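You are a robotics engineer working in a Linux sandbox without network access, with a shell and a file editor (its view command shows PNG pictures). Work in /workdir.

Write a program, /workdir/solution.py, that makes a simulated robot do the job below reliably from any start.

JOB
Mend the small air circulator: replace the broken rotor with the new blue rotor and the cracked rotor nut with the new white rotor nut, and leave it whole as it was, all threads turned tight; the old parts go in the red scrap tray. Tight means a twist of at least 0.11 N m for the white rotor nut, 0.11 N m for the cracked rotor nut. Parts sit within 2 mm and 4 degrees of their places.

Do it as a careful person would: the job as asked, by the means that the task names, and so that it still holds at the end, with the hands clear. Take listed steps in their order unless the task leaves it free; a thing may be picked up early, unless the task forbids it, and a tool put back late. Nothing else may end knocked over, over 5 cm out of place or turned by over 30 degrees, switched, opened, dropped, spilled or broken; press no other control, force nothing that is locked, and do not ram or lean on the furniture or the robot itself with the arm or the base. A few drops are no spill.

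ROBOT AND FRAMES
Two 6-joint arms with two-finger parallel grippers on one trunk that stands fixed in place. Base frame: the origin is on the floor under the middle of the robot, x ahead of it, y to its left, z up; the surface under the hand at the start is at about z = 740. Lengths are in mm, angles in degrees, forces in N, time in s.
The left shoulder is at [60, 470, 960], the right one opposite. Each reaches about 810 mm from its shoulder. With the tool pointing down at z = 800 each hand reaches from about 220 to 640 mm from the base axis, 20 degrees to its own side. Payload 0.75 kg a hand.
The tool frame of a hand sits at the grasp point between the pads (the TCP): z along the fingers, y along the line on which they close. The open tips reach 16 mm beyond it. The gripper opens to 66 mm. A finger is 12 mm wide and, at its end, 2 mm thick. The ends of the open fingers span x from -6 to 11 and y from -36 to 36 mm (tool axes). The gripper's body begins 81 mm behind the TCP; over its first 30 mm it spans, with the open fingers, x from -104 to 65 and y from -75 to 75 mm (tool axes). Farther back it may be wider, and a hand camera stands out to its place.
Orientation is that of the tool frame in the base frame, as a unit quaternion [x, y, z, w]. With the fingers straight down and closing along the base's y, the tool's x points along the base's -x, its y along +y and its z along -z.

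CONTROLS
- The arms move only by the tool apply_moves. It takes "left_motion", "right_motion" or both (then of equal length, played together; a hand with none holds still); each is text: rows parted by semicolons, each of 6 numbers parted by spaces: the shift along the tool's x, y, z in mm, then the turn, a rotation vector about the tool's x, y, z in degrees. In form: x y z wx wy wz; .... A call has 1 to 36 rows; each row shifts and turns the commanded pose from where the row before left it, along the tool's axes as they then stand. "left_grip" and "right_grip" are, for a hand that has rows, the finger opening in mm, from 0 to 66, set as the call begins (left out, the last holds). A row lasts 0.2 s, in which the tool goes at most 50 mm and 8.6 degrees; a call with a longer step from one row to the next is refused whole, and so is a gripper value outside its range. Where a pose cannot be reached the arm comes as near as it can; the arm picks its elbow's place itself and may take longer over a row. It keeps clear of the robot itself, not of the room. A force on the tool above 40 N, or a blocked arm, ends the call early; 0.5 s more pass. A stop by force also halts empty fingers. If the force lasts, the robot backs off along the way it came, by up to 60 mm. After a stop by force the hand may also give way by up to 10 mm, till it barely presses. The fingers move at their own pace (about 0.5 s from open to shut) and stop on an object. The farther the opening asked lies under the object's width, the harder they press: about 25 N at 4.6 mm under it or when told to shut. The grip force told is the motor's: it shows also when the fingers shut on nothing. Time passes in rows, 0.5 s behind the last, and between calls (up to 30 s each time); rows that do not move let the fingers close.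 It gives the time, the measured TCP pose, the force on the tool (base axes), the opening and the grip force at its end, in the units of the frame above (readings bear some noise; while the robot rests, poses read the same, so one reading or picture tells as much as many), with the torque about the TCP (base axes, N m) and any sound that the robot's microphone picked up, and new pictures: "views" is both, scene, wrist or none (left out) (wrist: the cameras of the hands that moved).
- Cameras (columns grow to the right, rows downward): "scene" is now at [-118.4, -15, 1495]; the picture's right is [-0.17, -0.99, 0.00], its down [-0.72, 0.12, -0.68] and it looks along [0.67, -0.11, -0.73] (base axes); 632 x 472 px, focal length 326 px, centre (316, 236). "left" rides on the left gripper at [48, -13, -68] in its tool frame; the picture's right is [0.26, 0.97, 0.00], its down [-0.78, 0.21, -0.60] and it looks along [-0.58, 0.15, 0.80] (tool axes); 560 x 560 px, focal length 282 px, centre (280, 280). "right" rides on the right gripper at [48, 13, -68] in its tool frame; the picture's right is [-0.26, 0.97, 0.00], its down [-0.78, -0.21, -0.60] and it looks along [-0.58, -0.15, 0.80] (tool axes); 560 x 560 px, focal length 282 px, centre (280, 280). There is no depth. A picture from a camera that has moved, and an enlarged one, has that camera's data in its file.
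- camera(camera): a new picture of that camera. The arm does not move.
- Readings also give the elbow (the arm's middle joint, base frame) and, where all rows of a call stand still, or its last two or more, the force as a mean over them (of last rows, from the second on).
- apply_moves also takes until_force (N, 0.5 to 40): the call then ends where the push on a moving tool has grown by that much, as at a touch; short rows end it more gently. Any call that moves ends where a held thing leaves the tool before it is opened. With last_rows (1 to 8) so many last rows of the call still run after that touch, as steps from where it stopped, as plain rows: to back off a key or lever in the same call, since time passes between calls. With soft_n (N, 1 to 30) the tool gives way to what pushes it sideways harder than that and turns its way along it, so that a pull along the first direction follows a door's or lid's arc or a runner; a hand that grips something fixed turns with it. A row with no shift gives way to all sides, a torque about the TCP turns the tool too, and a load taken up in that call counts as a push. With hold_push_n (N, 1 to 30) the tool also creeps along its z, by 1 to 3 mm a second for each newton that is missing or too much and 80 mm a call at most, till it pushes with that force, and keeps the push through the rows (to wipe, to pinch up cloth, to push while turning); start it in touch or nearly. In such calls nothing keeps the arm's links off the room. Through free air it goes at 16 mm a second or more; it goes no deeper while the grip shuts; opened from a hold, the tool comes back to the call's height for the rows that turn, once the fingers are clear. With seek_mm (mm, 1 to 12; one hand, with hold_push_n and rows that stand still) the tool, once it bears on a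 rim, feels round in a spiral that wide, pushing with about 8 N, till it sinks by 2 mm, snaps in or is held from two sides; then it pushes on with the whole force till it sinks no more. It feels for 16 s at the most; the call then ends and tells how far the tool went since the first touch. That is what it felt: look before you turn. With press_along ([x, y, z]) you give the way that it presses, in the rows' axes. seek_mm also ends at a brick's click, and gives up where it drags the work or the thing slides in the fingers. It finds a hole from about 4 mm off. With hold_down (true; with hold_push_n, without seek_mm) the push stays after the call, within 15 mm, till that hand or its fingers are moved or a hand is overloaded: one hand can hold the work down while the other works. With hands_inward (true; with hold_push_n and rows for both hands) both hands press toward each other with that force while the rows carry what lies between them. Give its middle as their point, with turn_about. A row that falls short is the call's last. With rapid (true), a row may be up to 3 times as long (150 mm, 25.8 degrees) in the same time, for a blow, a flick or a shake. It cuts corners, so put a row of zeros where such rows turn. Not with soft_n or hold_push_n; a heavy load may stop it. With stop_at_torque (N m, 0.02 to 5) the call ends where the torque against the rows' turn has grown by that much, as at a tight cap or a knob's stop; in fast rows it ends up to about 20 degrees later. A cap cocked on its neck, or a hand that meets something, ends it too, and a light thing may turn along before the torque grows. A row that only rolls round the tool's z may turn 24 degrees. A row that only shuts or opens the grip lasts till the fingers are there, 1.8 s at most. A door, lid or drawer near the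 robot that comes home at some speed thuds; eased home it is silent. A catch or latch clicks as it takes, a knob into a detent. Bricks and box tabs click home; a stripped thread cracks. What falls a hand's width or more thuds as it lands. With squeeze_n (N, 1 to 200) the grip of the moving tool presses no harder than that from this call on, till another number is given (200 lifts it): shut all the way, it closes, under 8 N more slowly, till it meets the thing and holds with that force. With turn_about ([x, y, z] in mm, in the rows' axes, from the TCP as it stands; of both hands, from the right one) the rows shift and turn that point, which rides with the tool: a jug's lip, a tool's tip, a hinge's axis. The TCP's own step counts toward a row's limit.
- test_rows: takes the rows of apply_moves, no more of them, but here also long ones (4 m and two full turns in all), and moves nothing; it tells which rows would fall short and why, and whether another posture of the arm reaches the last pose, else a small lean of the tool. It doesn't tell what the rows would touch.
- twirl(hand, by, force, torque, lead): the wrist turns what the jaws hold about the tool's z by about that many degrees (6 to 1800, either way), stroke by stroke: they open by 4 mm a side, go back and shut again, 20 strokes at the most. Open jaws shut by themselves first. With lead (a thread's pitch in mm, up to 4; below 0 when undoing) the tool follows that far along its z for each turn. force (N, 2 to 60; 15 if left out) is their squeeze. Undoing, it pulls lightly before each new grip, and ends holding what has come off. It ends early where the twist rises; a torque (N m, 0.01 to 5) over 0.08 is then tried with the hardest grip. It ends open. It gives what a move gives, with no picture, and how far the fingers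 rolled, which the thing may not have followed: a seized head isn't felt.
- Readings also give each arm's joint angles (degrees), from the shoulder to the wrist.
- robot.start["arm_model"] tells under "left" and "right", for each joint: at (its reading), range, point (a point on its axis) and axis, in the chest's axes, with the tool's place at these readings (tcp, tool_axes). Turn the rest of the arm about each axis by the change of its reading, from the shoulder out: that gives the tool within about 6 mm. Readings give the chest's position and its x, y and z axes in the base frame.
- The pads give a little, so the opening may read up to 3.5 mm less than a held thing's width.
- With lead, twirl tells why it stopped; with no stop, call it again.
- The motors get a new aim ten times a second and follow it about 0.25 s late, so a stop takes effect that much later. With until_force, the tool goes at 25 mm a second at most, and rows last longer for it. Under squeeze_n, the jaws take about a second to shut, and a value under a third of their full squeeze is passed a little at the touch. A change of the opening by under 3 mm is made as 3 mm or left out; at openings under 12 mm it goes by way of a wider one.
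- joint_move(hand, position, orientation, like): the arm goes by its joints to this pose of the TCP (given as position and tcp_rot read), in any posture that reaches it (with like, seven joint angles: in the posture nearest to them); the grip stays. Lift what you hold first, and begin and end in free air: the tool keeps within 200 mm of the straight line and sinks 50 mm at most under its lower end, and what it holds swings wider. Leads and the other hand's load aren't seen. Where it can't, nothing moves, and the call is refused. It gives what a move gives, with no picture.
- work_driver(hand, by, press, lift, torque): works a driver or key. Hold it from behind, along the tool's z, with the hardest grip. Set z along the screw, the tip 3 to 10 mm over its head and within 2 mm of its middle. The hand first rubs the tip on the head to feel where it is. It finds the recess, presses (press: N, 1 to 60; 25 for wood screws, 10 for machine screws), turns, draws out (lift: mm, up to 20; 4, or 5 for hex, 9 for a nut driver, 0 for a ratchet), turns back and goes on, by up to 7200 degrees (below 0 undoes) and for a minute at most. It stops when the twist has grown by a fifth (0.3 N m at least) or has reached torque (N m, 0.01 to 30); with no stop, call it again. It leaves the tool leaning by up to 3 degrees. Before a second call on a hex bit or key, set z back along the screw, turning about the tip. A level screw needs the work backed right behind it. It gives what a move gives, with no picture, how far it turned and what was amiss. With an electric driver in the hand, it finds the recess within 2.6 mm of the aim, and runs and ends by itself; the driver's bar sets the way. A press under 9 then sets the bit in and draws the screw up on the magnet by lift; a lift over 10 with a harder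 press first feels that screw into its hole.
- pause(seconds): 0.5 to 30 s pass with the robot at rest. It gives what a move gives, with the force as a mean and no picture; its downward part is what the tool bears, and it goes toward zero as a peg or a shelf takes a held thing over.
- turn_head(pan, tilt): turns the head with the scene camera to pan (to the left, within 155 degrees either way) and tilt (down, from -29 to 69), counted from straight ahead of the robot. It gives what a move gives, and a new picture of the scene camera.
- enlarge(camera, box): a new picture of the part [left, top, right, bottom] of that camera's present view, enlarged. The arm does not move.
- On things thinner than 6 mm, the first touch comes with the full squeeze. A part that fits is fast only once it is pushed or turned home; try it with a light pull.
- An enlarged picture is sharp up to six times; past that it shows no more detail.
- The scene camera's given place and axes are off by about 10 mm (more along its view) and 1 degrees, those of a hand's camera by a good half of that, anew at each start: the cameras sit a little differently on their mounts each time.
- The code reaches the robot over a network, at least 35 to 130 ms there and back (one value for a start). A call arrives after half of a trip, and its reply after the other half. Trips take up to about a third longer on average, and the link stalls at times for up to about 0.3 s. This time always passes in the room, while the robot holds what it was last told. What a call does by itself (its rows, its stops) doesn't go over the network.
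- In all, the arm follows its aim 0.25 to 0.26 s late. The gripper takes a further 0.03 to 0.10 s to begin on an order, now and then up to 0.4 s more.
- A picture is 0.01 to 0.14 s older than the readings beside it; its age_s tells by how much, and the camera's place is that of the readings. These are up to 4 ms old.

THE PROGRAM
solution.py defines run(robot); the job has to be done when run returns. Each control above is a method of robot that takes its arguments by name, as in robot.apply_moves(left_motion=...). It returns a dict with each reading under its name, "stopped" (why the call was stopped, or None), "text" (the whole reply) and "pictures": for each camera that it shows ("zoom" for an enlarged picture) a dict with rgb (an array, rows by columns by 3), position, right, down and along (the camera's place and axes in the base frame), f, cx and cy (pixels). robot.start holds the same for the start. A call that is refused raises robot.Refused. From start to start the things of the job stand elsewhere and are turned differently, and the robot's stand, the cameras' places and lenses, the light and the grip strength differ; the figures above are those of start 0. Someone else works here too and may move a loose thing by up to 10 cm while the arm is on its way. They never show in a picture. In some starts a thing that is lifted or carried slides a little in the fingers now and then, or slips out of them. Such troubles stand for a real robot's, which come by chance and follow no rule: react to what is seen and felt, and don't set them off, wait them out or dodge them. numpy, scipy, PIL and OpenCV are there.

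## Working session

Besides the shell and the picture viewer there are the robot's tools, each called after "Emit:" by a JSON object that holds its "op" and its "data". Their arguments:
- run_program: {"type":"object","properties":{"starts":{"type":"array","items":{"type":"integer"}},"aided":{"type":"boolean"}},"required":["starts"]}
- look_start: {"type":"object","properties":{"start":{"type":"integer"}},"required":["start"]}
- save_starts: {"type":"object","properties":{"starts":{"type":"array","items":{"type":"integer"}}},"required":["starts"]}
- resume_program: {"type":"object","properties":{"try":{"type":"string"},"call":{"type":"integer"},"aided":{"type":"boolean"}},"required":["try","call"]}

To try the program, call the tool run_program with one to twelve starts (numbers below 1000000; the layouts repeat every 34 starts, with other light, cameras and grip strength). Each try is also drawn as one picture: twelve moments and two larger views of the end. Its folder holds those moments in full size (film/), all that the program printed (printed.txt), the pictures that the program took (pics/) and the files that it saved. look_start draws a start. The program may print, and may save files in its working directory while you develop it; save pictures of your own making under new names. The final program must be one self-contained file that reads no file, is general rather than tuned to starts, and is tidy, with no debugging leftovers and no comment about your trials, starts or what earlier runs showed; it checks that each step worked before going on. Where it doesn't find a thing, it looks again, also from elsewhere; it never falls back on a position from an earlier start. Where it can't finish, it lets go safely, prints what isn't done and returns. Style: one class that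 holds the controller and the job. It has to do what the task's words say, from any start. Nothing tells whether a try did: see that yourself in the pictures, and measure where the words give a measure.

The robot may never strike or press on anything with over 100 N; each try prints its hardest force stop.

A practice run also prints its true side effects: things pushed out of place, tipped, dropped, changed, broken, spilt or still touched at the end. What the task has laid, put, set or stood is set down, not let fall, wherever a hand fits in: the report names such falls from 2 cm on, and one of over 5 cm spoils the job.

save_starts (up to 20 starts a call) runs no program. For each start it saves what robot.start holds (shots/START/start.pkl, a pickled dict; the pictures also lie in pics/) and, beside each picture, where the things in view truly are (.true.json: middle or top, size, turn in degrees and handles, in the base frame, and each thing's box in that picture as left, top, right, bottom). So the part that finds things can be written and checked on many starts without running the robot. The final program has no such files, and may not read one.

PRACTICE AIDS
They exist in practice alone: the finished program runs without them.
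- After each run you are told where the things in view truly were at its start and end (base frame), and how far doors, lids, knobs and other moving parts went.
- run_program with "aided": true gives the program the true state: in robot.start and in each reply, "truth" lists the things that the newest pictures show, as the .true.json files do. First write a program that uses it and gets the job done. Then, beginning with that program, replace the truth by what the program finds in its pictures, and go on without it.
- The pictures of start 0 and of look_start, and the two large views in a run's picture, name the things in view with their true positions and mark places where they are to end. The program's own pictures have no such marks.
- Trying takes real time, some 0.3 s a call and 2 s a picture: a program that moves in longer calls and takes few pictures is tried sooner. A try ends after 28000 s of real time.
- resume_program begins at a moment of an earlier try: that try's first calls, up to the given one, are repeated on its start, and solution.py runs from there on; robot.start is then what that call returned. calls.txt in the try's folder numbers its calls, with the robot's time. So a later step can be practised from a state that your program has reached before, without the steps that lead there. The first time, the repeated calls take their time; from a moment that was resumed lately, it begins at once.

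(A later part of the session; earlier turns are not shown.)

Emit:
{"op": "run_program", "data": {"starts": [323,324,325,326,327,328,329,330,331,332,333,334]}}

```text
start 323: the program ran to its end; ended at 666 s after 374 calls; force stops 0; side effects: none; picture: runs/096_start323/film.png
truly, at the start (base frame, mm): blue rotor middle [570.0, -11.0, 763.0], turned -90.0 degrees; front guard middle [520.0, -185.0, 864.0], turned -90.0 degrees; white rotor nut middle [387.0, -115.0, 758.0], turned 53.0 degrees; guard pin middle [520.0, -277.0, 854.0], turned -90.0 degrees; broken rotor middle [513.0, -188.0, 835.0], turned -90.0 degrees; red scrap tray top [500.0, 169.0, 753.0], turned -90.0 degrees; red scrap tray middle [500.0, 169.0, 760.0], turned -90.0 degrees; fan parts board middle [500.0, -120.0, 750.0], turned -90.0 degrees; small fan body middle [520.0, -185.0, 804.0], turned -90.0 degrees
truly, at the end (base frame, mm): blue rotor middle [599.0, -95.0, 763.0], turned -91.0 degrees; front guard middle [502.0, -604.0, 761.0], turned -90.0 degrees; white rotor nut middle [387.0, -115.0, 758.0], turned 53.0 degrees; guard pin middle [502.0, -512.0, 752.0], turned -97.0 degrees; guard pin middle [501.0, -697.0, 752.0], turned -90.0 degrees; broken rotor middle [522.0, 158.0, 767.0], turned -40.0 degrees; cracked rotor nut middle [421.0, 163.0, 762.0], turned 3.0 degrees; red scrap tray top [500.0, 169.0, 753.0], turned -90.0 degrees; small fan body middle [520.0, -185.0, 804.0], turned -90.0 degrees; red scrap tray middle [500.0, 169.0, 760.0], turned -90.0 degrees
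While fitting the blue rotor: the blue rotor isn't where it was seen.
While fitting the blue rotor: neither hand can get at the blue rotor.
While fitting the blue rotor: neither hand can get at the blue rotor.
While fitting the blue rotor: neither hand can get at the blue rotor.
While fitting the blue rotor: neither hand can get at the blue rotor.
While fitting the blue rotor: neither hand can get at the blue rotor.
While fitting the blue rotor: neither hand can get at the blue rotor.
While fitting the blue rotor: neither hand can get at the blue rotor.
Not done: fitting the blue rotor; screwing the white nut on tight; fitting the guard; pressing the guard pins home; checking the work.

start 324: the program ran to its end; ended at 1172 s after 726 calls; force stops 0; side effects: none; picture: runs/096_start324/film.png
truly, at the start (base frame, mm): blue rotor middle [520.0, 39.0, 763.0], turned -90.0 degrees; front guard middle [470.0, -135.0, 864.0], turned -90.0 degrees; white rotor nut middle [297.0, -171.0, 758.0], turned -9.0 degrees; guard pin middle [470.0, -43.0, 854.0], turned -90.0 degrees; guard pin middle [470.0, -227.0, 854.0], turned -90.0 degrees; broken rotor middle [463.0, -138.0, 835.0], turned -90.0 degrees; cracked rotor nut middle [470.0, -135.0, 858.0], turned -90.0 degrees; red scrap tray top [450.0, 219.0, 753.0], turned -90.0 degrees; small fan body middle [470.0, -135.0, 804.0], turned -90.0 degrees; red scrap tray middle [450.0, 219.0, 760.0], turned -90.0 degrees; fan parts board middle [450.0, -70.0, 750.0], turned -90.0 degrees; small air circulator leaflet middle [770.0, -114.0, 873.0], turned -78.0 degrees
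truly, at the end (base frame, mm): blue rotor middle [466.0, -139.0, 835.0], turned -135.0 degrees; front guard middle [469.0, -137.0, 864.0], turned -92.0 degrees; guard pin middle [471.0, -45.0, 854.0], turned -100.0 degrees; guard pin middle [466.0, -229.0, 854.0], turned -88.0 degrees; broken rotor middle [481.0, 203.0, 767.0], turned -36.0 degrees; cracked rotor nut middle [376.0, 215.0, 762.0], turned 18.0 degrees; red scrap tray top [450.0, 219.0, 753.0], turned -90.0 degrees; red scrap tray middle [450.0, 219.0, 760.0], turned -90.0 degrees; small fan body middle [468.0, -137.0, 804.0], turned -92.0 degrees
While screwing the white nut on tight: the white rotor nut isn't where it was seen.
The air circulator is mended.

start 325: the program ran to its end; ended at 1207 s after 718 calls; force stops 0; side effects: none; picture: runs/096_start325/film.png
truly, at the start (base frame, mm): blue rotor middle [470.0, 89.0, 763.0], turned -90.0 degrees; front guard middle [420.0, -85.0, 864.0], turned -90.0 degrees; white rotor nut middle [399.0, -265.0, 758.0], turned 4.0 degrees; guard pin middle [420.0, 7.0, 854.0], turned -90.0 degrees; guard pin middle [420.0, -177.0, 854.0], turned -90.0 degrees; broken rotor middle [413.0, -88.0, 835.0], turned -90.0 degrees; cracked rotor nut middle [420.0, -85.0, 858.0], turned -90.0 degrees; red scrap tray top [400.0, 269.0, 753.0], turned -90.0 degrees; fan parts board middle [400.0, -20.0, 750.0], turned -90.0 degrees; small fan body middle [420.0, -85.0, 804.0], turned -90.0 degrees; red scrap tray middle [400.0, 269.0, 760.0], turned -90.0 degrees; small air circulator leaflet middle [707.0, -30.0, 873.0], turned -83.0 degrees
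truly, at the end (base frame, mm): blue rotor middle [418.0, -90.0, 835.0], turned -98.0 degrees; front guard middle [418.0, -87.0, 864.0], turned -90.0 degrees; white rotor nut middle [418.0, -87.0, 858.0], turned 20.0 degrees; guard pin middle [418.0, 5.0, 854.0], turned -102.0 degrees; guard pin middle [418.0, -179.0, 854.0], turned -89.0 degrees; broken rotor middle [420.0, 260.0, 767.0], turned -96.0 degrees; cracked rotor nut middle [325.0, 263.0, 762.0], turned 28.0 degrees; red scrap tray top [400.0, 269.0, 753.0], turned -90.0 degrees; red scrap tray middle [400.0, 269.0, 760.0], turned -90.0 degrees
While putting the broken rotor in the tray: the broken rotor slipped out of the fingers.
The air circulator is mended.

start 326: the program ran to its end; ended at 1098 s after 717 calls; force stops 0; side effects: none; picture: runs/096_start326/film.png
truly, at the start (base frame, mm): blue rotor middle [499.0, 98.0, 763.0], turned -90.0 degrees; front guard middle [470.0, -85.0, 864.0], turned -90.0 degrees; white rotor nut middle [335.0, -107.0, 758.0], turned -148.0 degrees; guard pin middle [470.0, 7.0, 854.0], turned -90.0 degrees; guard pin middle [470.0, -177.0, 854.0], turned -90.0 degrees; broken rotor middle [463.0, -88.0, 835.0], turned -90.0 degrees; red scrap tray top [450.0, 269.0, 753.0], turned -90.0 degrees; fan parts board middle [450.0, -20.0, 750.0], turned -90.0 degrees; small fan body middle [470.0, -85.0, 804.0], turned -90.0 degrees; red scrap tray middle [450.0, 269.0, 760.0], turned -90.0 degrees
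truly, at the end (base frame, mm): blue rotor middle [467.0, -90.0, 835.0], turned -114.0 degrees; front guard middle [468.0, -87.0, 864.0], turned -92.0 degrees; white rotor nut middle [468.0, -87.0, 858.0], turned -149.0 degrees; guard pin middle [471.0, 5.0, 854.0], turned -103.0 degrees; guard pin middle [465.0, -179.0, 854.0], turned -103.0 degrees; broken rotor middle [473.0, 263.0, 767.0], turned -108.0 degrees; cracked rotor nut middle [372.0, 263.0, 762.0], turned 37.0 degrees; red scrap tray top [450.0, 269.0, 753.0], turned -90.0 degrees; red scrap tray middle [450.0, 269.0, 760.0], turned -90.0 degrees
The air circulator is mended.

start 327: the program ran to its end; ended at 1048 s after 663 calls; force stops 0; side effects: none; picture: runs/096_start327/film.png
truly, at the start (base frame, mm): blue rotor middle [470.0, -11.0, 763.0], turned -90.0 degrees; front guard middle [420.0, -185.0, 864.0], turned -90.0 degrees; white rotor nut middle [363.0, -21.0, 758.0], turned 14.0 degrees; guard pin middle [420.0, -93.0, 854.0], turned -90.0 degrees; guard pin middle [420.0, -277.0, 854.0], turned -90.0 degrees; broken rotor middle [413.0, -188.0, 835.0], turned -90.0 degrees; red scrap tray top [400.0, 169.0, 753.0], turned -90.0 degrees; red scrap tray middle [400.0, 169.0, 760.0], turned -90.0 degrees; small fan body middle [420.0, -185.0, 804.0], turned -90.0 degrees; fan parts board middle [400.0, -120.0, 750.0], turned -90.0 degrees; small air circulator leaflet middle [696.0, -169.0, 873.0], turned -96.0 degrees
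truly, at the end (base frame, mm): blue rotor middle [416.0, -192.0, 835.0], turned -101.0 degrees; front guard middle [417.0, -189.0, 864.0], turned -90.0 degrees; guard pin middle [416.0, -96.0, 854.0], turned -102.0 degrees; guard pin middle [416.0, -280.0, 854.0], turned -79.0 degrees; broken rotor middle [422.0, 159.0, 767.0], turned -34.0 degrees; cracked rotor nut middle [323.0, 167.0, 762.0], turned 14.0 degrees; red scrap tray top [400.0, 169.0, 753.0], turned -90.0 degrees; small fan body middle [416.0, -188.0, 804.0], turned -90.0 degrees; red scrap tray middle [400.0, 169.0, 760.0], turned -90.0 degrees; fan parts board middle [400.0, -120.0, 750.0], turned -90.0 degrees
While putting the cracked rotor nut in the tray: the cracked rotor nut isn't where it was seen.
The air circulator is mended.

start 328: the program ran to its end; ended at 1105 s after 715 calls; force stops 0; side effects: none; picture: runs/096_start328/film.png
truly, at the start (base frame, mm): blue rotor middle [570.0, -11.0, 763.0], turned -90.0 degrees; front guard middle [520.0, -185.0, 864.0], turned -90.0 degrees; white rotor nut middle [405.0, -328.0, 758.0], turned -147.0 degrees; guard pin middle [520.0, -93.0, 854.0], turned -90.0 degrees; guard pin middle [520.0, -277.0, 854.0], turned -90.0 degrees; broken rotor middle [513.0, -188.0, 835.0], turned -90.0 degrees; cracked rotor nut middle [520.0, -185.0, 858.0], turned -90.0 degrees; red scrap tray top [500.0, 169.0, 753.0], turned -90.0 degrees; red scrap tray middle [500.0, 169.0, 760.0], turned -90.0 degrees; small fan body middle [520.0, -185.0, 804.0], turned -90.0 degrees; fan parts board middle [500.0, -120.0, 750.0], turned -90.0 degrees
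truly, at the end (base frame, mm): blue rotor middle [515.0, -188.0, 835.0], turned -147.0 degrees; front guard middle [518.0, -185.0, 864.0], turned -92.0 degrees; white rotor nut middle [518.0, -186.0, 858.0], turned -34.0 degrees; guard pin middle [520.0, -94.0, 854.0], turned -106.0 degrees; guard pin middle [515.0, -278.0, 854.0], turned -92.0 degrees; broken rotor middle [525.0, 156.0, 767.0], turned -40.0 degrees; cracked rotor nut middle [423.0, 164.0, 762.0], turned 8.0 degrees; red scrap tray top [500.0, 169.0, 753.0], turned -90.0 degrees; red scrap tray middle [500.0, 169.0, 760.0], turned -90.0 degrees; small fan body middle [518.0, -186.0, 804.0], turned -91.0 degrees
The air circulator is mended.

start 329: the program ran to its end; ended at 1062 s after 672 calls; force stops 0; side effects: none; picture: runs/096_start329/film.png
truly, at the start (base frame, mm): blue rotor middle [470.0, -11.0, 763.0], turned -90.0 degrees; front guard middle [420.0, -185.0, 864.0], turned -90.0 degrees; white rotor nut middle [396.0, -319.0, 758.0], turned -69.0 degrees; guard pin middle [420.0, -93.0, 854.0], turned -90.0 degrees; guard pin middle [420.0, -277.0, 854.0], turned -90.0 degrees; broken rotor middle [413.0, -188.0, 835.0], turned -90.0 degrees; red scrap tray top [400.0, 169.0, 753.0], turned -90.0 degrees; red scrap tray middle [400.0, 169.0, 760.0], turned -90.0 degrees; fan parts board middle [400.0, -120.0, 750.0], turned -90.0 degrees; small fan body middle [420.0, -185.0, 804.0], turned -90.0 degrees; small air circulator leaflet middle [712.0, -86.0, 873.0], turned -82.0 degrees
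truly, at the end (base frame, mm): blue rotor middle [418.0, -190.0, 835.0], turned -102.0 degrees; front guard middle [418.0, -186.0, 864.0], turned -91.0 degrees; guard pin middle [420.0, -95.0, 854.0], turned -80.0 degrees; guard pin middle [417.0, -279.0, 854.0], turned -102.0 degrees; broken rotor middle [425.0, 157.0, 767.0], turned -37.0 degrees; cracked rotor nut middle [324.0, 165.0, 762.0], turned 18.0 degrees; red scrap tray top [400.0, 169.0, 753.0], turned -90.0 degrees; small fan body middle [419.0, -187.0, 804.0], turned -91.0 degrees; red scrap tray middle [400.0, 169.0, 760.0], turned -90.0 degrees; fan parts board middle [400.0, -120.0, 750.0], turned -90.0 degrees
While screwing the white nut on tight: there is no room for the hand at the white rotor nut.
The air circulator is mended.

start 330: the program ran to its end; ended at 1060 s after 654 calls; force stops 0; side effects: none; picture: runs/096_start330/film.png
truly, at the start (base frame, mm): blue rotor middle [520.0, -11.0, 763.0], turned -90.0 degrees; front guard middle [470.0, -185.0, 864.0], turned -90.0 degrees; white rotor nut middle [440.0, -368.0, 758.0], turned 33.0 degrees; guard pin middle [470.0, -277.0, 854.0], turned -90.0 degrees; broken rotor middle [463.0, -188.0, 835.0], turned -90.0 degrees; cracked rotor nut middle [470.0, -185.0, 858.0], turned -90.0 degrees; red scrap tray top [450.0, 169.0, 753.0], turned -90.0 degrees; red scrap tray middle [450.0, 169.0, 760.0], turned -90.0 degrees; fan parts board middle [450.0, -120.0, 750.0], turned -90.0 degrees; small fan body middle [470.0, -185.0, 804.0], turned -90.0 degrees
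truly, at the end (base frame, mm): blue rotor middle [468.0, -191.0, 835.0], turned -106.0 degrees; front guard middle [469.0, -187.0, 864.0], turned -91.0 degrees; guard pin middle [471.0, -95.0, 854.0], turned -93.0 degrees; guard pin middle [467.0, -279.0, 854.0], turned -102.0 degrees; broken rotor middle [476.0, 158.0, 767.0], turned -34.0 degrees; cracked rotor nut middle [372.0, 166.0, 762.0], turned 14.0 degrees; red scrap tray top [450.0, 169.0, 753.0], turned -90.0 degrees; small fan body middle [469.0, -187.0, 804.0], turned -91.0 degrees; red scrap tray middle [450.0, 169.0, 760.0], turned -90.0 degrees; fan parts board middle [450.0, -120.0, 750.0], turned -90.0 degrees
The air circulator is mended.

start 331: the program ran to its end; ended at 1050 s after 659 calls; force stops 0; side effects: none; picture: runs/096_start331/film.png
truly, at the start (base frame, mm): blue rotor middle [470.0, 89.0, 763.0], turned -90.0 degrees; front guard middle [420.0, -85.0, 864.0], turned -90.0 degrees; white rotor nut middle [279.0, -223.0, 758.0], turned -132.0 degrees; guard pin middle [420.0, 7.0, 854.0], turned -90.0 degrees; guard pin middle [420.0, -177.0, 854.0], turned -90.0 degrees; broken rotor middle [413.0, -88.0, 835.0], turned -90.0 degrees; cracked rotor nut middle [420.0, -85.0, 858.0], turned -90.0 degrees; red scrap tray top [400.0, 269.0, 753.0], turned -90.0 degrees; small fan body middle [420.0, -85.0, 804.0], turned -90.0 degrees; fan parts board middle [400.0, -20.0, 750.0], turned -90.0 degrees; red scrap tray middle [400.0, 269.0, 760.0], turned -90.0 degrees; small air circulator leaflet middle [702.0, -101.0, 873.0], turned -94.0 degrees
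truly, at the end (base frame, mm): blue rotor middle [418.0, -89.0, 835.0], turned -105.0 degrees; front guard middle [419.0, -86.0, 864.0], turned -91.0 degrees; guard pin middle [420.0, 7.0, 854.0], turned -57.0 degrees; guard pin middle [418.0, -177.0, 854.0], turned -102.0 degrees; broken rotor middle [422.0, 261.0, 767.0], turned -92.0 degrees; cracked rotor nut middle [324.0, 264.0, 762.0], turned 27.0 degrees; red scrap tray top [400.0, 269.0, 753.0], turned -90.0 degrees; red scrap tray middle [400.0, 269.0, 760.0], turned -90.0 degrees
The air circulator is mended.

start 332: the program ran to its end; ended at 1173 s after 733 calls; force stops 0; side effects: none; picture: runs/096_start332/film.png
truly, at the start (base frame, mm): blue rotor middle [520.0, 139.0, 763.0], turned -90.0 degrees; front guard middle [470.0, -35.0, 864.0], turned -90.0 degrees; white rotor nut middle [490.0, -213.0, 758.0], turned -116.0 degrees; guard pin middle [470.0, 57.0, 854.0], turned -90.0 degrees; guard pin middle [470.0, -127.0, 854.0], turned -90.0 degrees; broken rotor middle [463.0, -38.0, 835.0], turned -90.0 degrees; cracked rotor nut middle [470.0, -35.0, 858.0], turned -90.0 degrees; red scrap tray top [450.0, 319.0, 753.0], turned -90.0 degrees; small fan body middle [470.0, -35.0, 804.0], turned -90.0 degrees; fan parts board middle [450.0, 30.0, 750.0], turned -90.0 degrees; red scrap tray middle [450.0, 319.0, 760.0], turned -90.0 degrees
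truly, at the end (base frame, mm): blue rotor middle [465.0, -47.0, 835.0], turned -87.0 degrees; front guard middle [465.0, -44.0, 864.0], turned -91.0 degrees; white rotor nut middle [465.0, -44.0, 858.0], turned -132.0 degrees; guard pin middle [466.0, 48.0, 854.0], turned -81.0 degrees; guard pin middle [464.0, -136.0, 854.0], turned -100.0 degrees; broken rotor middle [475.0, 306.0, 767.0], turned -73.0 degrees; cracked rotor nut middle [375.0, 314.0, 762.0], turned -171.0 degrees; red scrap tray top [450.0, 318.0, 753.0], turned -90.0 degrees; red scrap tray middle [450.0, 318.0, 760.0], turned -90.0 degrees
The air circulator is mended.

start 333: the program ran to its end; ended at 1126 s after 674 calls; force stops 0; side effects: none; picture: runs/096_start333/film.png
truly, at the start (base frame, mm): blue rotor middle [520.0, 39.0, 763.0], turned -90.0 degrees; front guard middle [470.0, -135.0, 864.0], turned -90.0 degrees; white rotor nut middle [313.0, -213.0, 758.0], turned 137.0 degrees; guard pin middle [470.0, -227.0, 854.0], turned -90.0 degrees; broken rotor middle [463.0, -138.0, 835.0], turned -90.0 degrees; cracked rotor nut middle [470.0, -135.0, 858.0], turned -90.0 degrees; red scrap tray top [450.0, 219.0, 753.0], turned -90.0 degrees; fan parts board middle [450.0, -70.0, 750.0], turned -90.0 degrees; small fan body middle [470.0, -135.0, 804.0], turned -90.0 degrees; red scrap tray middle [450.0, 219.0, 760.0], turned -90.0 degrees
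truly, at the end (base frame, mm): blue rotor middle [466.0, -141.0, 835.0], turned -134.0 degrees; front guard middle [469.0, -138.0, 864.0], turned -92.0 degrees; guard pin middle [472.0, -46.0, 854.0], turned -93.0 degrees; guard pin middle [465.0, -230.0, 854.0], turned -93.0 degrees; broken rotor middle [471.0, 211.0, 767.0], turned -36.0 degrees; cracked rotor nut middle [374.0, 218.0, 762.0], turned 21.0 degrees; red scrap tray top [450.0, 219.0, 753.0], turned -90.0 degrees; red scrap tray middle [450.0, 219.0, 760.0], turned -90.0 degrees; small fan body middle [468.0, -138.0, 804.0], turned -92.0 degrees
The air circulator is mended.

start 334: the program ran to its end; ended at 1037 s after 652 calls; force stops 0; side effects: none; picture: runs/096_start334/film.png
truly, at the start (base frame, mm): blue rotor middle [520.0, 89.0, 763.0], turned -90.0 degrees; front guard middle [470.0, -85.0, 864.0], turned -90.0 degrees; white rotor nut middle [483.0, -222.0, 758.0], turned -46.0 degrees; guard pin middle [470.0, 7.0, 854.0], turned -90.0 degrees; guard pin middle [470.0, -177.0, 854.0], turned -90.0 degrees; broken rotor middle [463.0, -88.0, 835.0], turned -90.0 degrees; cracked rotor nut middle [470.0, -85.0, 858.0], turned -90.0 degrees; red scrap tray top [450.0, 269.0, 753.0], turned -90.0 degrees; small fan body middle [470.0, -85.0, 804.0], turned -90.0 degrees; fan parts board middle [450.0, -20.0, 750.0], turned -90.0 degrees; red scrap tray middle [450.0, 269.0, 760.0], turned -90.0 degrees
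truly, at the end (base frame, mm): blue rotor middle [469.0, -82.0, 835.0], turned 93.0 degrees; front guard middle [470.0, -86.0, 864.0], turned -91.0 degrees; white rotor nut middle [469.0, -86.0, 858.0], turned -68.0 degrees; guard pin middle [470.0, 6.0, 854.0], turned -102.0 degrees; guard pin middle [469.0, -178.0, 854.0], turned -79.0 degrees; broken rotor middle [474.0, 264.0, 767.0], turned -107.0 degrees; cracked rotor nut middle [374.0, 266.0, 762.0], turned -51.0 degrees; red scrap tray top [450.0, 269.0, 753.0], turned -90.0 degrees; red scrap tray middle [450.0, 269.0, 760.0], turned -90.0 degrees
The air circulator is mended.
```

View /workdir/runs/096_start323/film.png

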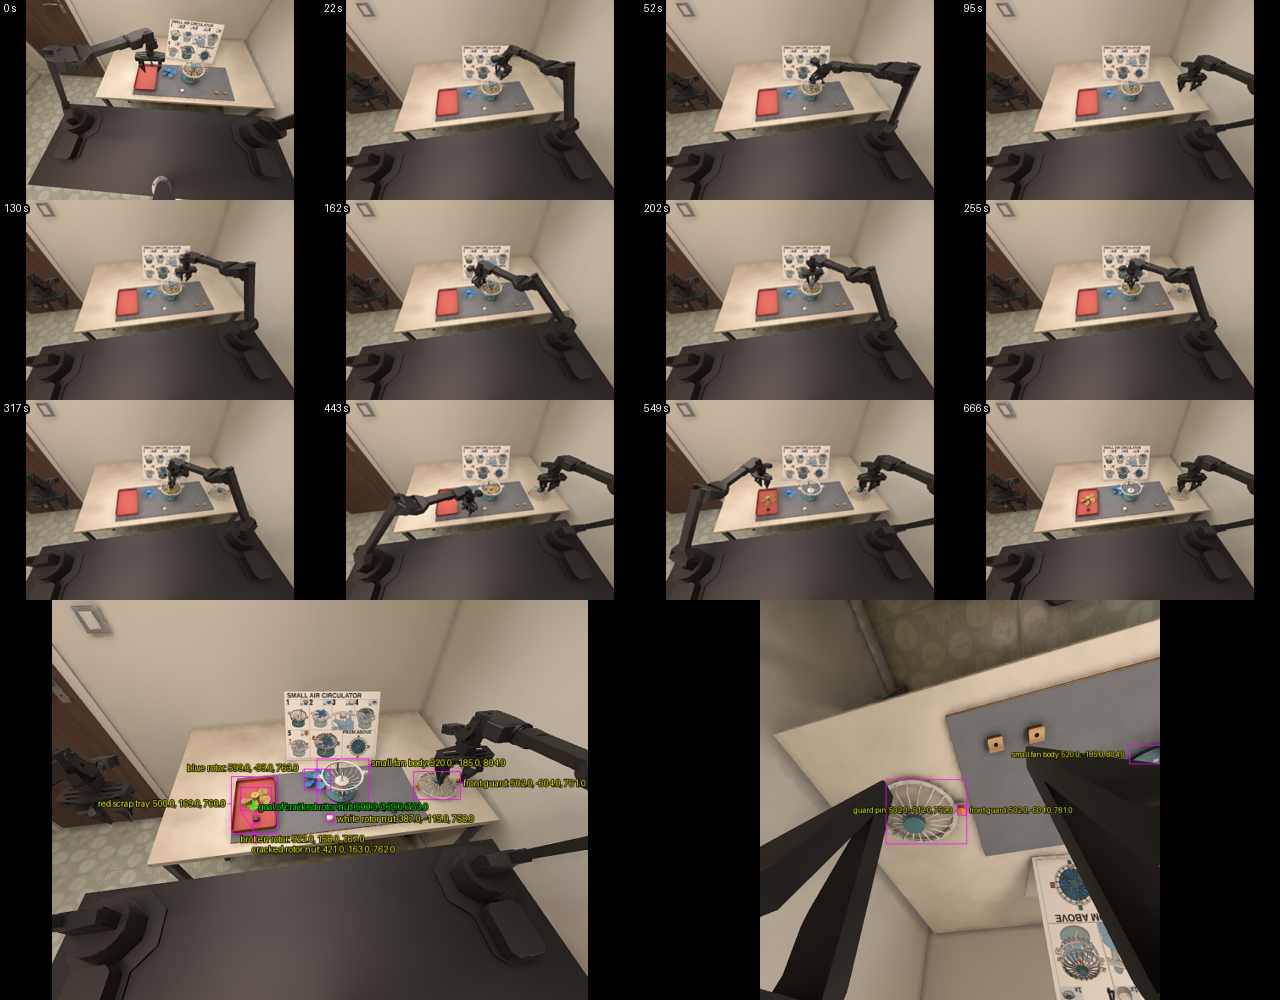

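```bash
cd /workdir && cp -r src src_v15 && cat dev/off.py && ls dev && ls runs/096_start323 && ls runs/096_start323/pics | tail -30
```

```text
"""offline helpers"""
import sys,pickle,glob,subprocess,numpy as np,cv2
sys.path.insert(0,'/workdir')
src=''.join(open('/workdir/src/%s.py'%n).read() for n in('head','motion','vision','parts','job'))+open('/workdir/dev/tail.py').read()
exec(src)
def mk(run):
    L=pickle.load(open('/workdir/runs/%s/log.pkl'%run,'rb'))
    st=L[0][2]
    if 'arm_model' not in st: st=dict(st,arm_model=pickle.load(open('/workdir/shots/0/start.pkl','rb'))['arm_model'])
    s=Mender(SimpleNamespace(start=st));s.robot=None
    return s,L
def lview(f):
    d=pickle.load(open(f,'rb'));v=SimpleNamespace(**d['view']);v.image=cv2.imdecode(d['png'],1)[...,::-1].astype(np.float32)/d['grey'];v.hidden=cv2.imdecode(d['hid'],0);return d,v
import json
from PIL import Image
def cview(s,L,run,n):
    """the view of call n, from pics/"""
    f=sorted(glob.glob('/workdir/runs/%s/pics/*.png'%run))[3:][sum(bool(l[2].get('pictures')) for l in L[1:n])];kind=f.split('_')[-1][:-4]
    cam=L[n][1]['camera'];shot=dict(L[n][2]['pictures'][kind],rgb=np.array(Image.open(f).convert('RGB')))
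    s.now=[l[2] for l in L[:n+1] if 'left_position' in l[2]][-1]
    for a in s.arms: s.read_arm(a)
    v=s.develop(cam,shot)
    if cam=='scene': v.pose=v.pose@s.head_error;return v
    return s.place_view(getattr(s,cam),v)
def xviews(f):
    d=pickle.load(open(f,'rb'));V=[]
    for e in d['views']:
        v=SimpleNamespace(**e['view']);v.image=cv2.imdecode(e['png'],1)[...,::-1].astype(np.float32)/e['grey'];v.hidden=cv2.imdecode(e['hid'],0);V.append(v)
    return d,V
a1.py
a2.py
a3.py
a4.py
a5.py
a6.py
a7.py
ba.pkl
ba.py
ba2.pkl
ba2.py
base.py
core0.py
d1.py
d2.py
drift.py
e1.py
e2.py
e3.py
e4.py
e5.py
e6.py
fan0.pkl
fan0.py
fing.pkl
fing.py
fing2.pkl
g1.py
geo.py
he.pkl
jl.py
kin.py
lag.py
lags.npy
lagstat.py
lay.py
locstat.py
logger.py
off.py
p1.py
p2.py
p3.py
p4.py
p5.py
p6.py
p7.py
pinrel.py
pinset.pkl
rep.py
res.py
s1.py
s1A.py
s1B.py
slidestat.py
stops.py
sub.py
t.py
t_cal.py
t_cal2.py
t_cal3.py
t_cal4.py
t_el.py
t_f.py
t_grey.py
t_head.py
t_hide.py
t_hub.py
t_jit.py
t_lag.py
t_lag2.py
t_land.py
t_land2.py
t_mid.py
t_p4.py
t_pin.py
t_pin2.py
t_pin3.py
t_plan.py
t_pp.py
t_search.py
t_survey.py
t_tint.py
t_wall.py
t_x.py
tail.py
tau.py
tl.py
vis0.py
w1.py
w2.py
w3.py
w4.py
w5.py
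wr.npy
wr.py
x1.py
x2.py
x3.py
x4.py
x5.py
x6.py
x7.py
x8.py
y1.py
y2.py
y3.py
z1.py
calls.txt
film
film.png
pics
printed.txt
solution.py
376_right.json
376_right.png
379_right.json
379_right.png
382_zoom.json
382_zoom.png
383_zoom.json
383_zoom.png
386_right.json
386_right.png
389_zoom.json
389_zoom.png
393_right.json
393_right.png
396_zoom.json
396_zoom.png
399_right.json
399_right.png
402_zoom.json
402_zoom.png
405_right.json
405_right.png
408_zoom.json
408_zoom.png
412_right.json
412_right.png
415_zoom.json
415_zoom.png
418_right.json
418_right.png
```

```bash
cd /workdir && cat dev/t_plan.py | head -50; cat dev/lay.py | head -30; grep -h "NOLOC \(blue rotor\|white rotor nut\|cracked rotor nut\|guard \|scrap\)" runs/0[6-9]*/out.txt 2>/dev/null | awk '{$1="";print}' | cut -c1-130 | sort | uniq | head -70
```

```text
exec(open('/workdir/dev/off.py').read())
import json
seen=set()
for i in range(34):
    th=[]
    for c in ('scene','left','right'): th+=json.load(open(f'/workdir/shots/{i}/pics/000_{c}.true.json'))['things']
    g=lambda n:[t for t in th if t['name']==n and 'centre' in t][0]
    s=Mender(SimpleNamespace(start=pickle.load(open(f'/workdir/shots/{i}/start.pkl','rb'))))
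    s.origin=np.r_[g('small fan body')['centre'][:2],749]
    for t,n in((s.new_nut,'white rotor nut'),(s.new_rotor,'blue rotor'),(s.tray,'red scrap tray')):
        t.pose=upright(np.r_[np.array(g(n)['centre'][:2])-s.origin[:2],0],g(n)['yaw']+90);t.state='loose'
    s.park=lambda a:0
    o='%d R%d'%(i,norm((s.fan.pose-s.mount(s.right))[:2,3]))
    for p in s.pins:
        t=s.turn_to_reach(p);o+=' t%d'%t;s.fan.pose=upright(0,t+3*np.sign(t));s.follow_fan()
    L=lambda d:getattr(d,'lean',None)
    o+=' pr %s'%[L(s.plan(s.right,p,[p.pose[:3,3]])) for p in s.pins]
    o+=' g %s'%L(s.plan(s.right,s.guard,[s.guard.pose[:3,3],GUARD_REST]))
    s.guard.state='loose';s.guard.pose=upright(GUARD_REST);s.guard.level=-9
    s.approach=lambda *a:0;s.stand_over(s.old_nut,0);o+=' sw%d'%s.old_nut.lean
    for p in(s.old_nut,s.old_rotor):
        s.right.held=p if p is s.old_nut else None;p.lean=0
        try: sp=s.free_spot(p,s.arms);o+=' spot %s %s'%(sp[:2].astype(int),[L(s.plan(a,p,[sp])) for a in s.arms])
        except Setback: o+=' NOSPOT'
    for p in(s.new_rotor,s.new_nut):
        d=s.plan(s.right,p,[p.pose[:3,3],s.seat_of(p)],range(0,21,5))
        o+=' | '+('dir %d h%d'%(d.lean,d.headings[0]-s.azimuth(s.right,p.pose[:3,3])) if d else 'relay %s'%[L(s.plan(a,p,[p.pose[:3,3]])) for a in s.arms])
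        p.state='fitted'
    print(o.replace('  ',' ').replace(', ',','))
import json,numpy as np,pickle
for i in range(34):
    th=[]
    for c in ('scene','left','right'):
        th+=json.load(open(f'shots/{i}/pics/000_{c}.true.json'))['things']
    def g(n):
        for t in th:
            if t['name']==n and 'centre' in t: return t
    s=pickle.load(open(f'shots/{i}/start.pkl','rb'))
    f=np.array(g('small fan body')['centre']);o=''
    for n in ('white rotor nut','blue rotor','red scrap tray','fan parts board'):
        t=g(n)
        if t is None: o+=' None';continue
        p=np.array(t['centre']);o+=' | %s y%d R%d L%d'%((p-f)[:2].astype(int).tolist(),t['yaw'],np.hypot(p[0]-60,p[1]+470),np.hypot(p[0]-60,p[1]-470)) if n!='fan parts board' else ''
    print(i,f[:2].astype(int).tolist(),g('small fan body')['yaw'],'R%d'%np.hypot(f[0]-60,f[1]+470),o)
 NOLOC blue rotor h18 s0.12 o0 [-162.3 131.4 0.2] y-29.7 t0.0 T [-103, 142, 0] y-31 t0
 NOLOC blue rotor h5 s0.04 o0 [ 33.4 173.7 0.3] y-12.3 t0.0 T [-47, 159, 0] y0 t0
 NOLOC blue rotor h6 s0.05 o0 [ 21.7 175. -0. ] y-42.8 t0.0 T [-32, 199, 0] y1 t0
 NOLOC blue rotor h8 s0.06 o1 [ 48.8 147.1 0.8] y10.7 t0.3 T [7, 202, 0] y0 t0
 NOLOC cracked rotor nut h1 s0.02 o0 [-187.2 203.6 -0. ] y57.4 t0.0 T [-91, 228, 0] y80 t0
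 NOLOC cracked rotor nut h17 s0.28 o1 [-171.8 72.9 -0.1] y67.2 t0.3 T [-124, 33, 0] y97 t0
 NOLOC cracked rotor nut h17 s0.28 o1 [-173.2 225.2 0.1] y56.6 t0.4 T [-153, 168, 0] y66 t0
 NOLOC cracked rotor nut h7 s0.10 o0 [ 0.9 -2.6 106.1] y-2.2 t0.0 T [32, -49, 49] y229 t30
 NOLOC cracked rotor nut h8 s0.12 o0 [ -0.5 -4.6 105.9] y-2.2 t0.0 T [32, -49, 49] y229 t30
 NOLOC guard h10 s0.05 o0 [ -51.9 -400.5 -8.9] y-32.6 t0.0 T [-22, -228, -5] y181 t7
 NOLOC guard h10 s0.05 o1 [ -47.6 -415. -8.9] y-17.9 t0.1 T [-72, -459, -9] y80 t0
 NOLOC guard h10 s0.23 o0 [-101.4 -415.9 -8.9] y6.3 t0.1 T [-99, -422, -9] y-3 t0
 NOLOC guard h11 s0.19 o0 [ -20.7 -414.6 -9.4] y7.2 t0.1 T [-20, -421, -9] y-1 t0
 NOLOC guard h11 s0.19 o0 [-101.3 -414.5 -9.1] y8.8 t0.1 T [-99, -421, -9] y0 t0
 NOLOC guard h11 s0.39 o1 [ -22.3 -414.8 -8.3] y6.7 t0.1 T [-23, -418, -9] y-1 t0
 NOLOC guard h12 s0.11 o0 [ -97.2 -425.8 -9.1] y-85.3 t0.1 T [-99, -420, -9] y0 t0
 NOLOC guard h12 s0.11 o2 [ -21.3 -422.5 -9.2] y-23.3 t0.0 T [-22, -417, -9] y2 t0
 NOLOC guard h12 s0.18 o0 [-103.1 -413. -9.1] y8.9 t0.1 T [-101, -419, -9] y0 t0
 NOLOC guard h12 s0.20 o0 [-100.1 -413.8 -9.2] y5.8 t0.0 T [-98, -421, -9] y-3 t0
 NOLOC guard h12 s0.20 o1 [-101.3 -426.3 -9.3] y-7.4 t0.1 T [-100, -420, -9] y2 t0
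 NOLOC guard h12 s0.39 o2 [ -99. -422.3 -8.9] y3.1 t0.0 T [-99, -421, -9] y0 t0
 NOLOC guard h12 s0.52 o1 [ -99.9 -421.3 -9.3] y-0.4 t0.2 T [-100, -423, -9] y-1 t0
 NOLOC guard h13 s0.13 o0 [ -20.6 -412.8 -9.3] y8.1 t0.1 T [-20, -419, -9] y180 t0
 NOLOC guard h13 s0.13 o1 [ -26.3 -433.7 -8.9] y-67.9 t0.0 T
 NOLOC guard h130 s0.61 o37 [ -26.7 -419.9 -5.3] y-1.3 t1.1 T [-24, -419, -11] y-1 t4
 NOLOC guard h14 s0.09 o0 [ -94.4 -412.5 -8.8] y2.5 t0.0 T [-99, -233, 0] y-2 t0
 NOLOC guard h14 s0.13 o0 [-108.2 -425.1 -8.9] y-9.5 t0.1 T [-108, -418, -9] y-2 t0
 NOLOC guard h14 s0.15 o0 [ -25.5 -419.6 -9.4] y-21.1 t0.1 T [-19, -433, -9] y-2 t0
 NOLOC guard h14 s0.18 o1 [-100.7 -419.9 -9. ] y-71.0 t0.1 T [-101, -419, -9] y0 t0
 NOLOC guard h14 s0.24 o0 [-100. -413.8 -8.9] y5.6 t0.1 T [-98, -420, -9] y-3 t0
 NOLOC guard h14 s0.31 o2 [ -99.9 -419.3 -9.1] y4.3 t0.0 T [-100, -420, -9] y0 t0
 NOLOC guard h15 s0.16 o0 [-100.9 -413.2 -9.2] y8.0 t0.1 T [-101, -420, -9] y0 t0
 NOLOC guard h158 s0.73 o36 [ -94.3 -417.2 -5.7] y-1.8 t1.3 T [-95, -418, -12] y-2 t3
 NOLOC guard h158 s0.73 o38 [ -94.5 -417.3 -5.5] y-1.8 t1.3 T [-95, -418, -12] y-2 t3
 NOLOC guard h159 s0.74 o37 [ -94.7 -417. -5.6] y-1.9 t1.3 T [-95, -418, -12] y-2 t3
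 NOLOC guard h16 s0.25 o1 [ 86.3 -416.9 -8.8] y20.3 t0.1 T [86, -417, -9] y-1 t0
 NOLOC guard h16 s0.48 o1 [ 93.2 -420.8 -8.8] y12.1 t0.0 T [93, -421, -9] y-1 t0
 NOLOC guard h160 s0.73 o35 [ -94.5 -417.3 -5.8] y-1.8 t1.3 T [-95, -418, -12] y-2 t3
 NOLOC guard h160 s0.74 o39 [ -94.6 -417.2 -5.5] y-1.8 t1.3 T [-95, -418, -12] y-2 t3
 NOLOC guard h162 s0.73 o36 [ -94.5 -417.1 -5.7] y-1.8 t1.3 T [-95, -418, -12] y-2 t3
 NOLOC guard h165 s0.76 o39 [ -94.5 -417.2 -5.5] y-1.8 t1.3 T [-95, -418, -12] y-2 t3
 NOLOC guard h17 s0.25 o1 [ -98.9 -422. -8.9] y-71.0 t0.1 T [-99, -422, -9] y-3 t0
 NOLOC guard h17 s0.25 o1 [-101.1 -422. -8.9] y-83.1 t0.1 T [-101, -421, -9] y-1 t0
 NOLOC guard h17 s0.30 o1 [ -98.6 -421. -9.1] y-79.7 t0.0 T [-98, -421, -9] y-3 t0
 NOLOC guard h18 s0.18 o1 [ -11.9 -420.7 -9.7] y-4.5 t0.1 T [-15, -425, -9] y-12 t0
 NOLOC guard h18 s0.43 o0 [ -98.7 -422.5 -9. ] y-10.0 t0.0 T [-99, -422, -9] y-3 t0
 NOLOC guard h18 s0.44 o0 [ -98.7 -421. -8.9] y-6.2 t0.0 T [-99, -421, -9] y-3 t0
 NOLOC guard h19 s0.25 o0 [ -98.6 -421.2 -9.1] y-79.3 t0.1 T [-99, -421, -9] y-3 t0
 NOLOC guard h19 s0.46 o0 [ -98.3 -418.1 -9.1] y-23.4 t0.1 T [-98, -419, -9] y4 t0
 NOLOC guard h19 s0.54 o0 [ 92.8 -421.4 -8.8] y-5.9 t0.0 T [93, -421, -9] y-2 t0
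 NOLOC guard h20 s0.30 o1 [ -98.5 -421.3 -9.1] y-79.7 t0.0 T [-98, -421, -9] y-3 t0
 NOLOC guard h20 s0.35 o1 [ -97.9 -418.8 -8.6] y-38.4 t0.1 T [-98, -420, -9] y4 t0
 NOLOC guard h20 s0.45 o0 [ -97.7 -418.7 -8.9] y-2.4 t0.1 T [-98, -419, -9] y3 t0
 NOLOC guard h20 s0.49 o0 [ -99.2 -422.3 -8.9] y-9.9 t0.0 T [-99, -422, -9] y-3 t0
 NOLOC guard h20 s0.50 o0 [-100.6 -418.7 -8.9] y0.6 t0.1 T [-101, -420, -9] y0 t0
 NOLOC guard h21 s0.21 o0 [ -26.2 -427.3 -9.3] y-48.3 t0.0 T [-20, -420, -9] y0 t0
 NOLOC guard h21 s0.33 o0 [ -20.8 -427.9 -9.1] y-2.8 t0.0 T [-21, -428, -9] y-1 t0
 NOLOC guard h21 s0.38 o1 [ 91.5 -420. -8.8] y-78.4 t0.0 T [92, -420, -9] y0 t0
 NOLOC guard h21 s0.40 o0 [-101.3 -418.6 -9. ] y-56.4 t0.1 T [-102, -419, -9] y1 t0
 NOLOC guard h22 s0.23 o1 [ -17.4 -419.6 -8.9] y-36.1 t0.0 T [-18, -419, -9] y0 t0
 NOLOC guard h22 s0.29 o1 [ -98.6 -421.5 -9.1] y-80.7 t0.1 T [-98, -421, -9] y-2 t0
 NOLOC guard h22 s0.48 o1 [-100.7 -419.5 -9.2] y-7.9 t0.2 T [-101, -420, -9] y0 t0
 NOLOC guard h24 s0.34 o1 [-108.1 -423.1 -9.4] y-37.8 t0.1 T [-100, -420, -9] y0 t0
 NOLOC guard h24 s0.42 o1 [ -98.5 -417.4 -8.5] y88.7 t0.1 T [-99, -419, -9] y2 t0
 NOLOC guard h25 s0.30 o1 [ -27. -422.9 -9.3] y-46.0 t0.1 T [-19, -421, -9] y-2 t0
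 NOLOC guard h26 s0.22 o1 [-100.4 -421. -9.2] y-33.0 t0.0 T [-99, -420, -9] y0 t0
 NOLOC guard h26 s0.32 o1 [ -26.9 -422.8 -9.6] y-46.0 t0.1 T [-19, -421, -9] y-2 t0
 NOLOC guard h28 s0.29 o2 [ -27.4 -426.9 -10.1] y-47.9 t0.1 T [-20, -425, -9] y-1 t0
 NOLOC guard h28 s0.33 o1 [ 88.6 -420.4 -8.8] y-70.6 t0.1 T [89, -420, -9] y0 t0
 NOLOC guard h33 s0.42 o1 [-103.6 -418. -9.3] y14.4 t0.1 T [-103, -418, -9] y-2 t0
```

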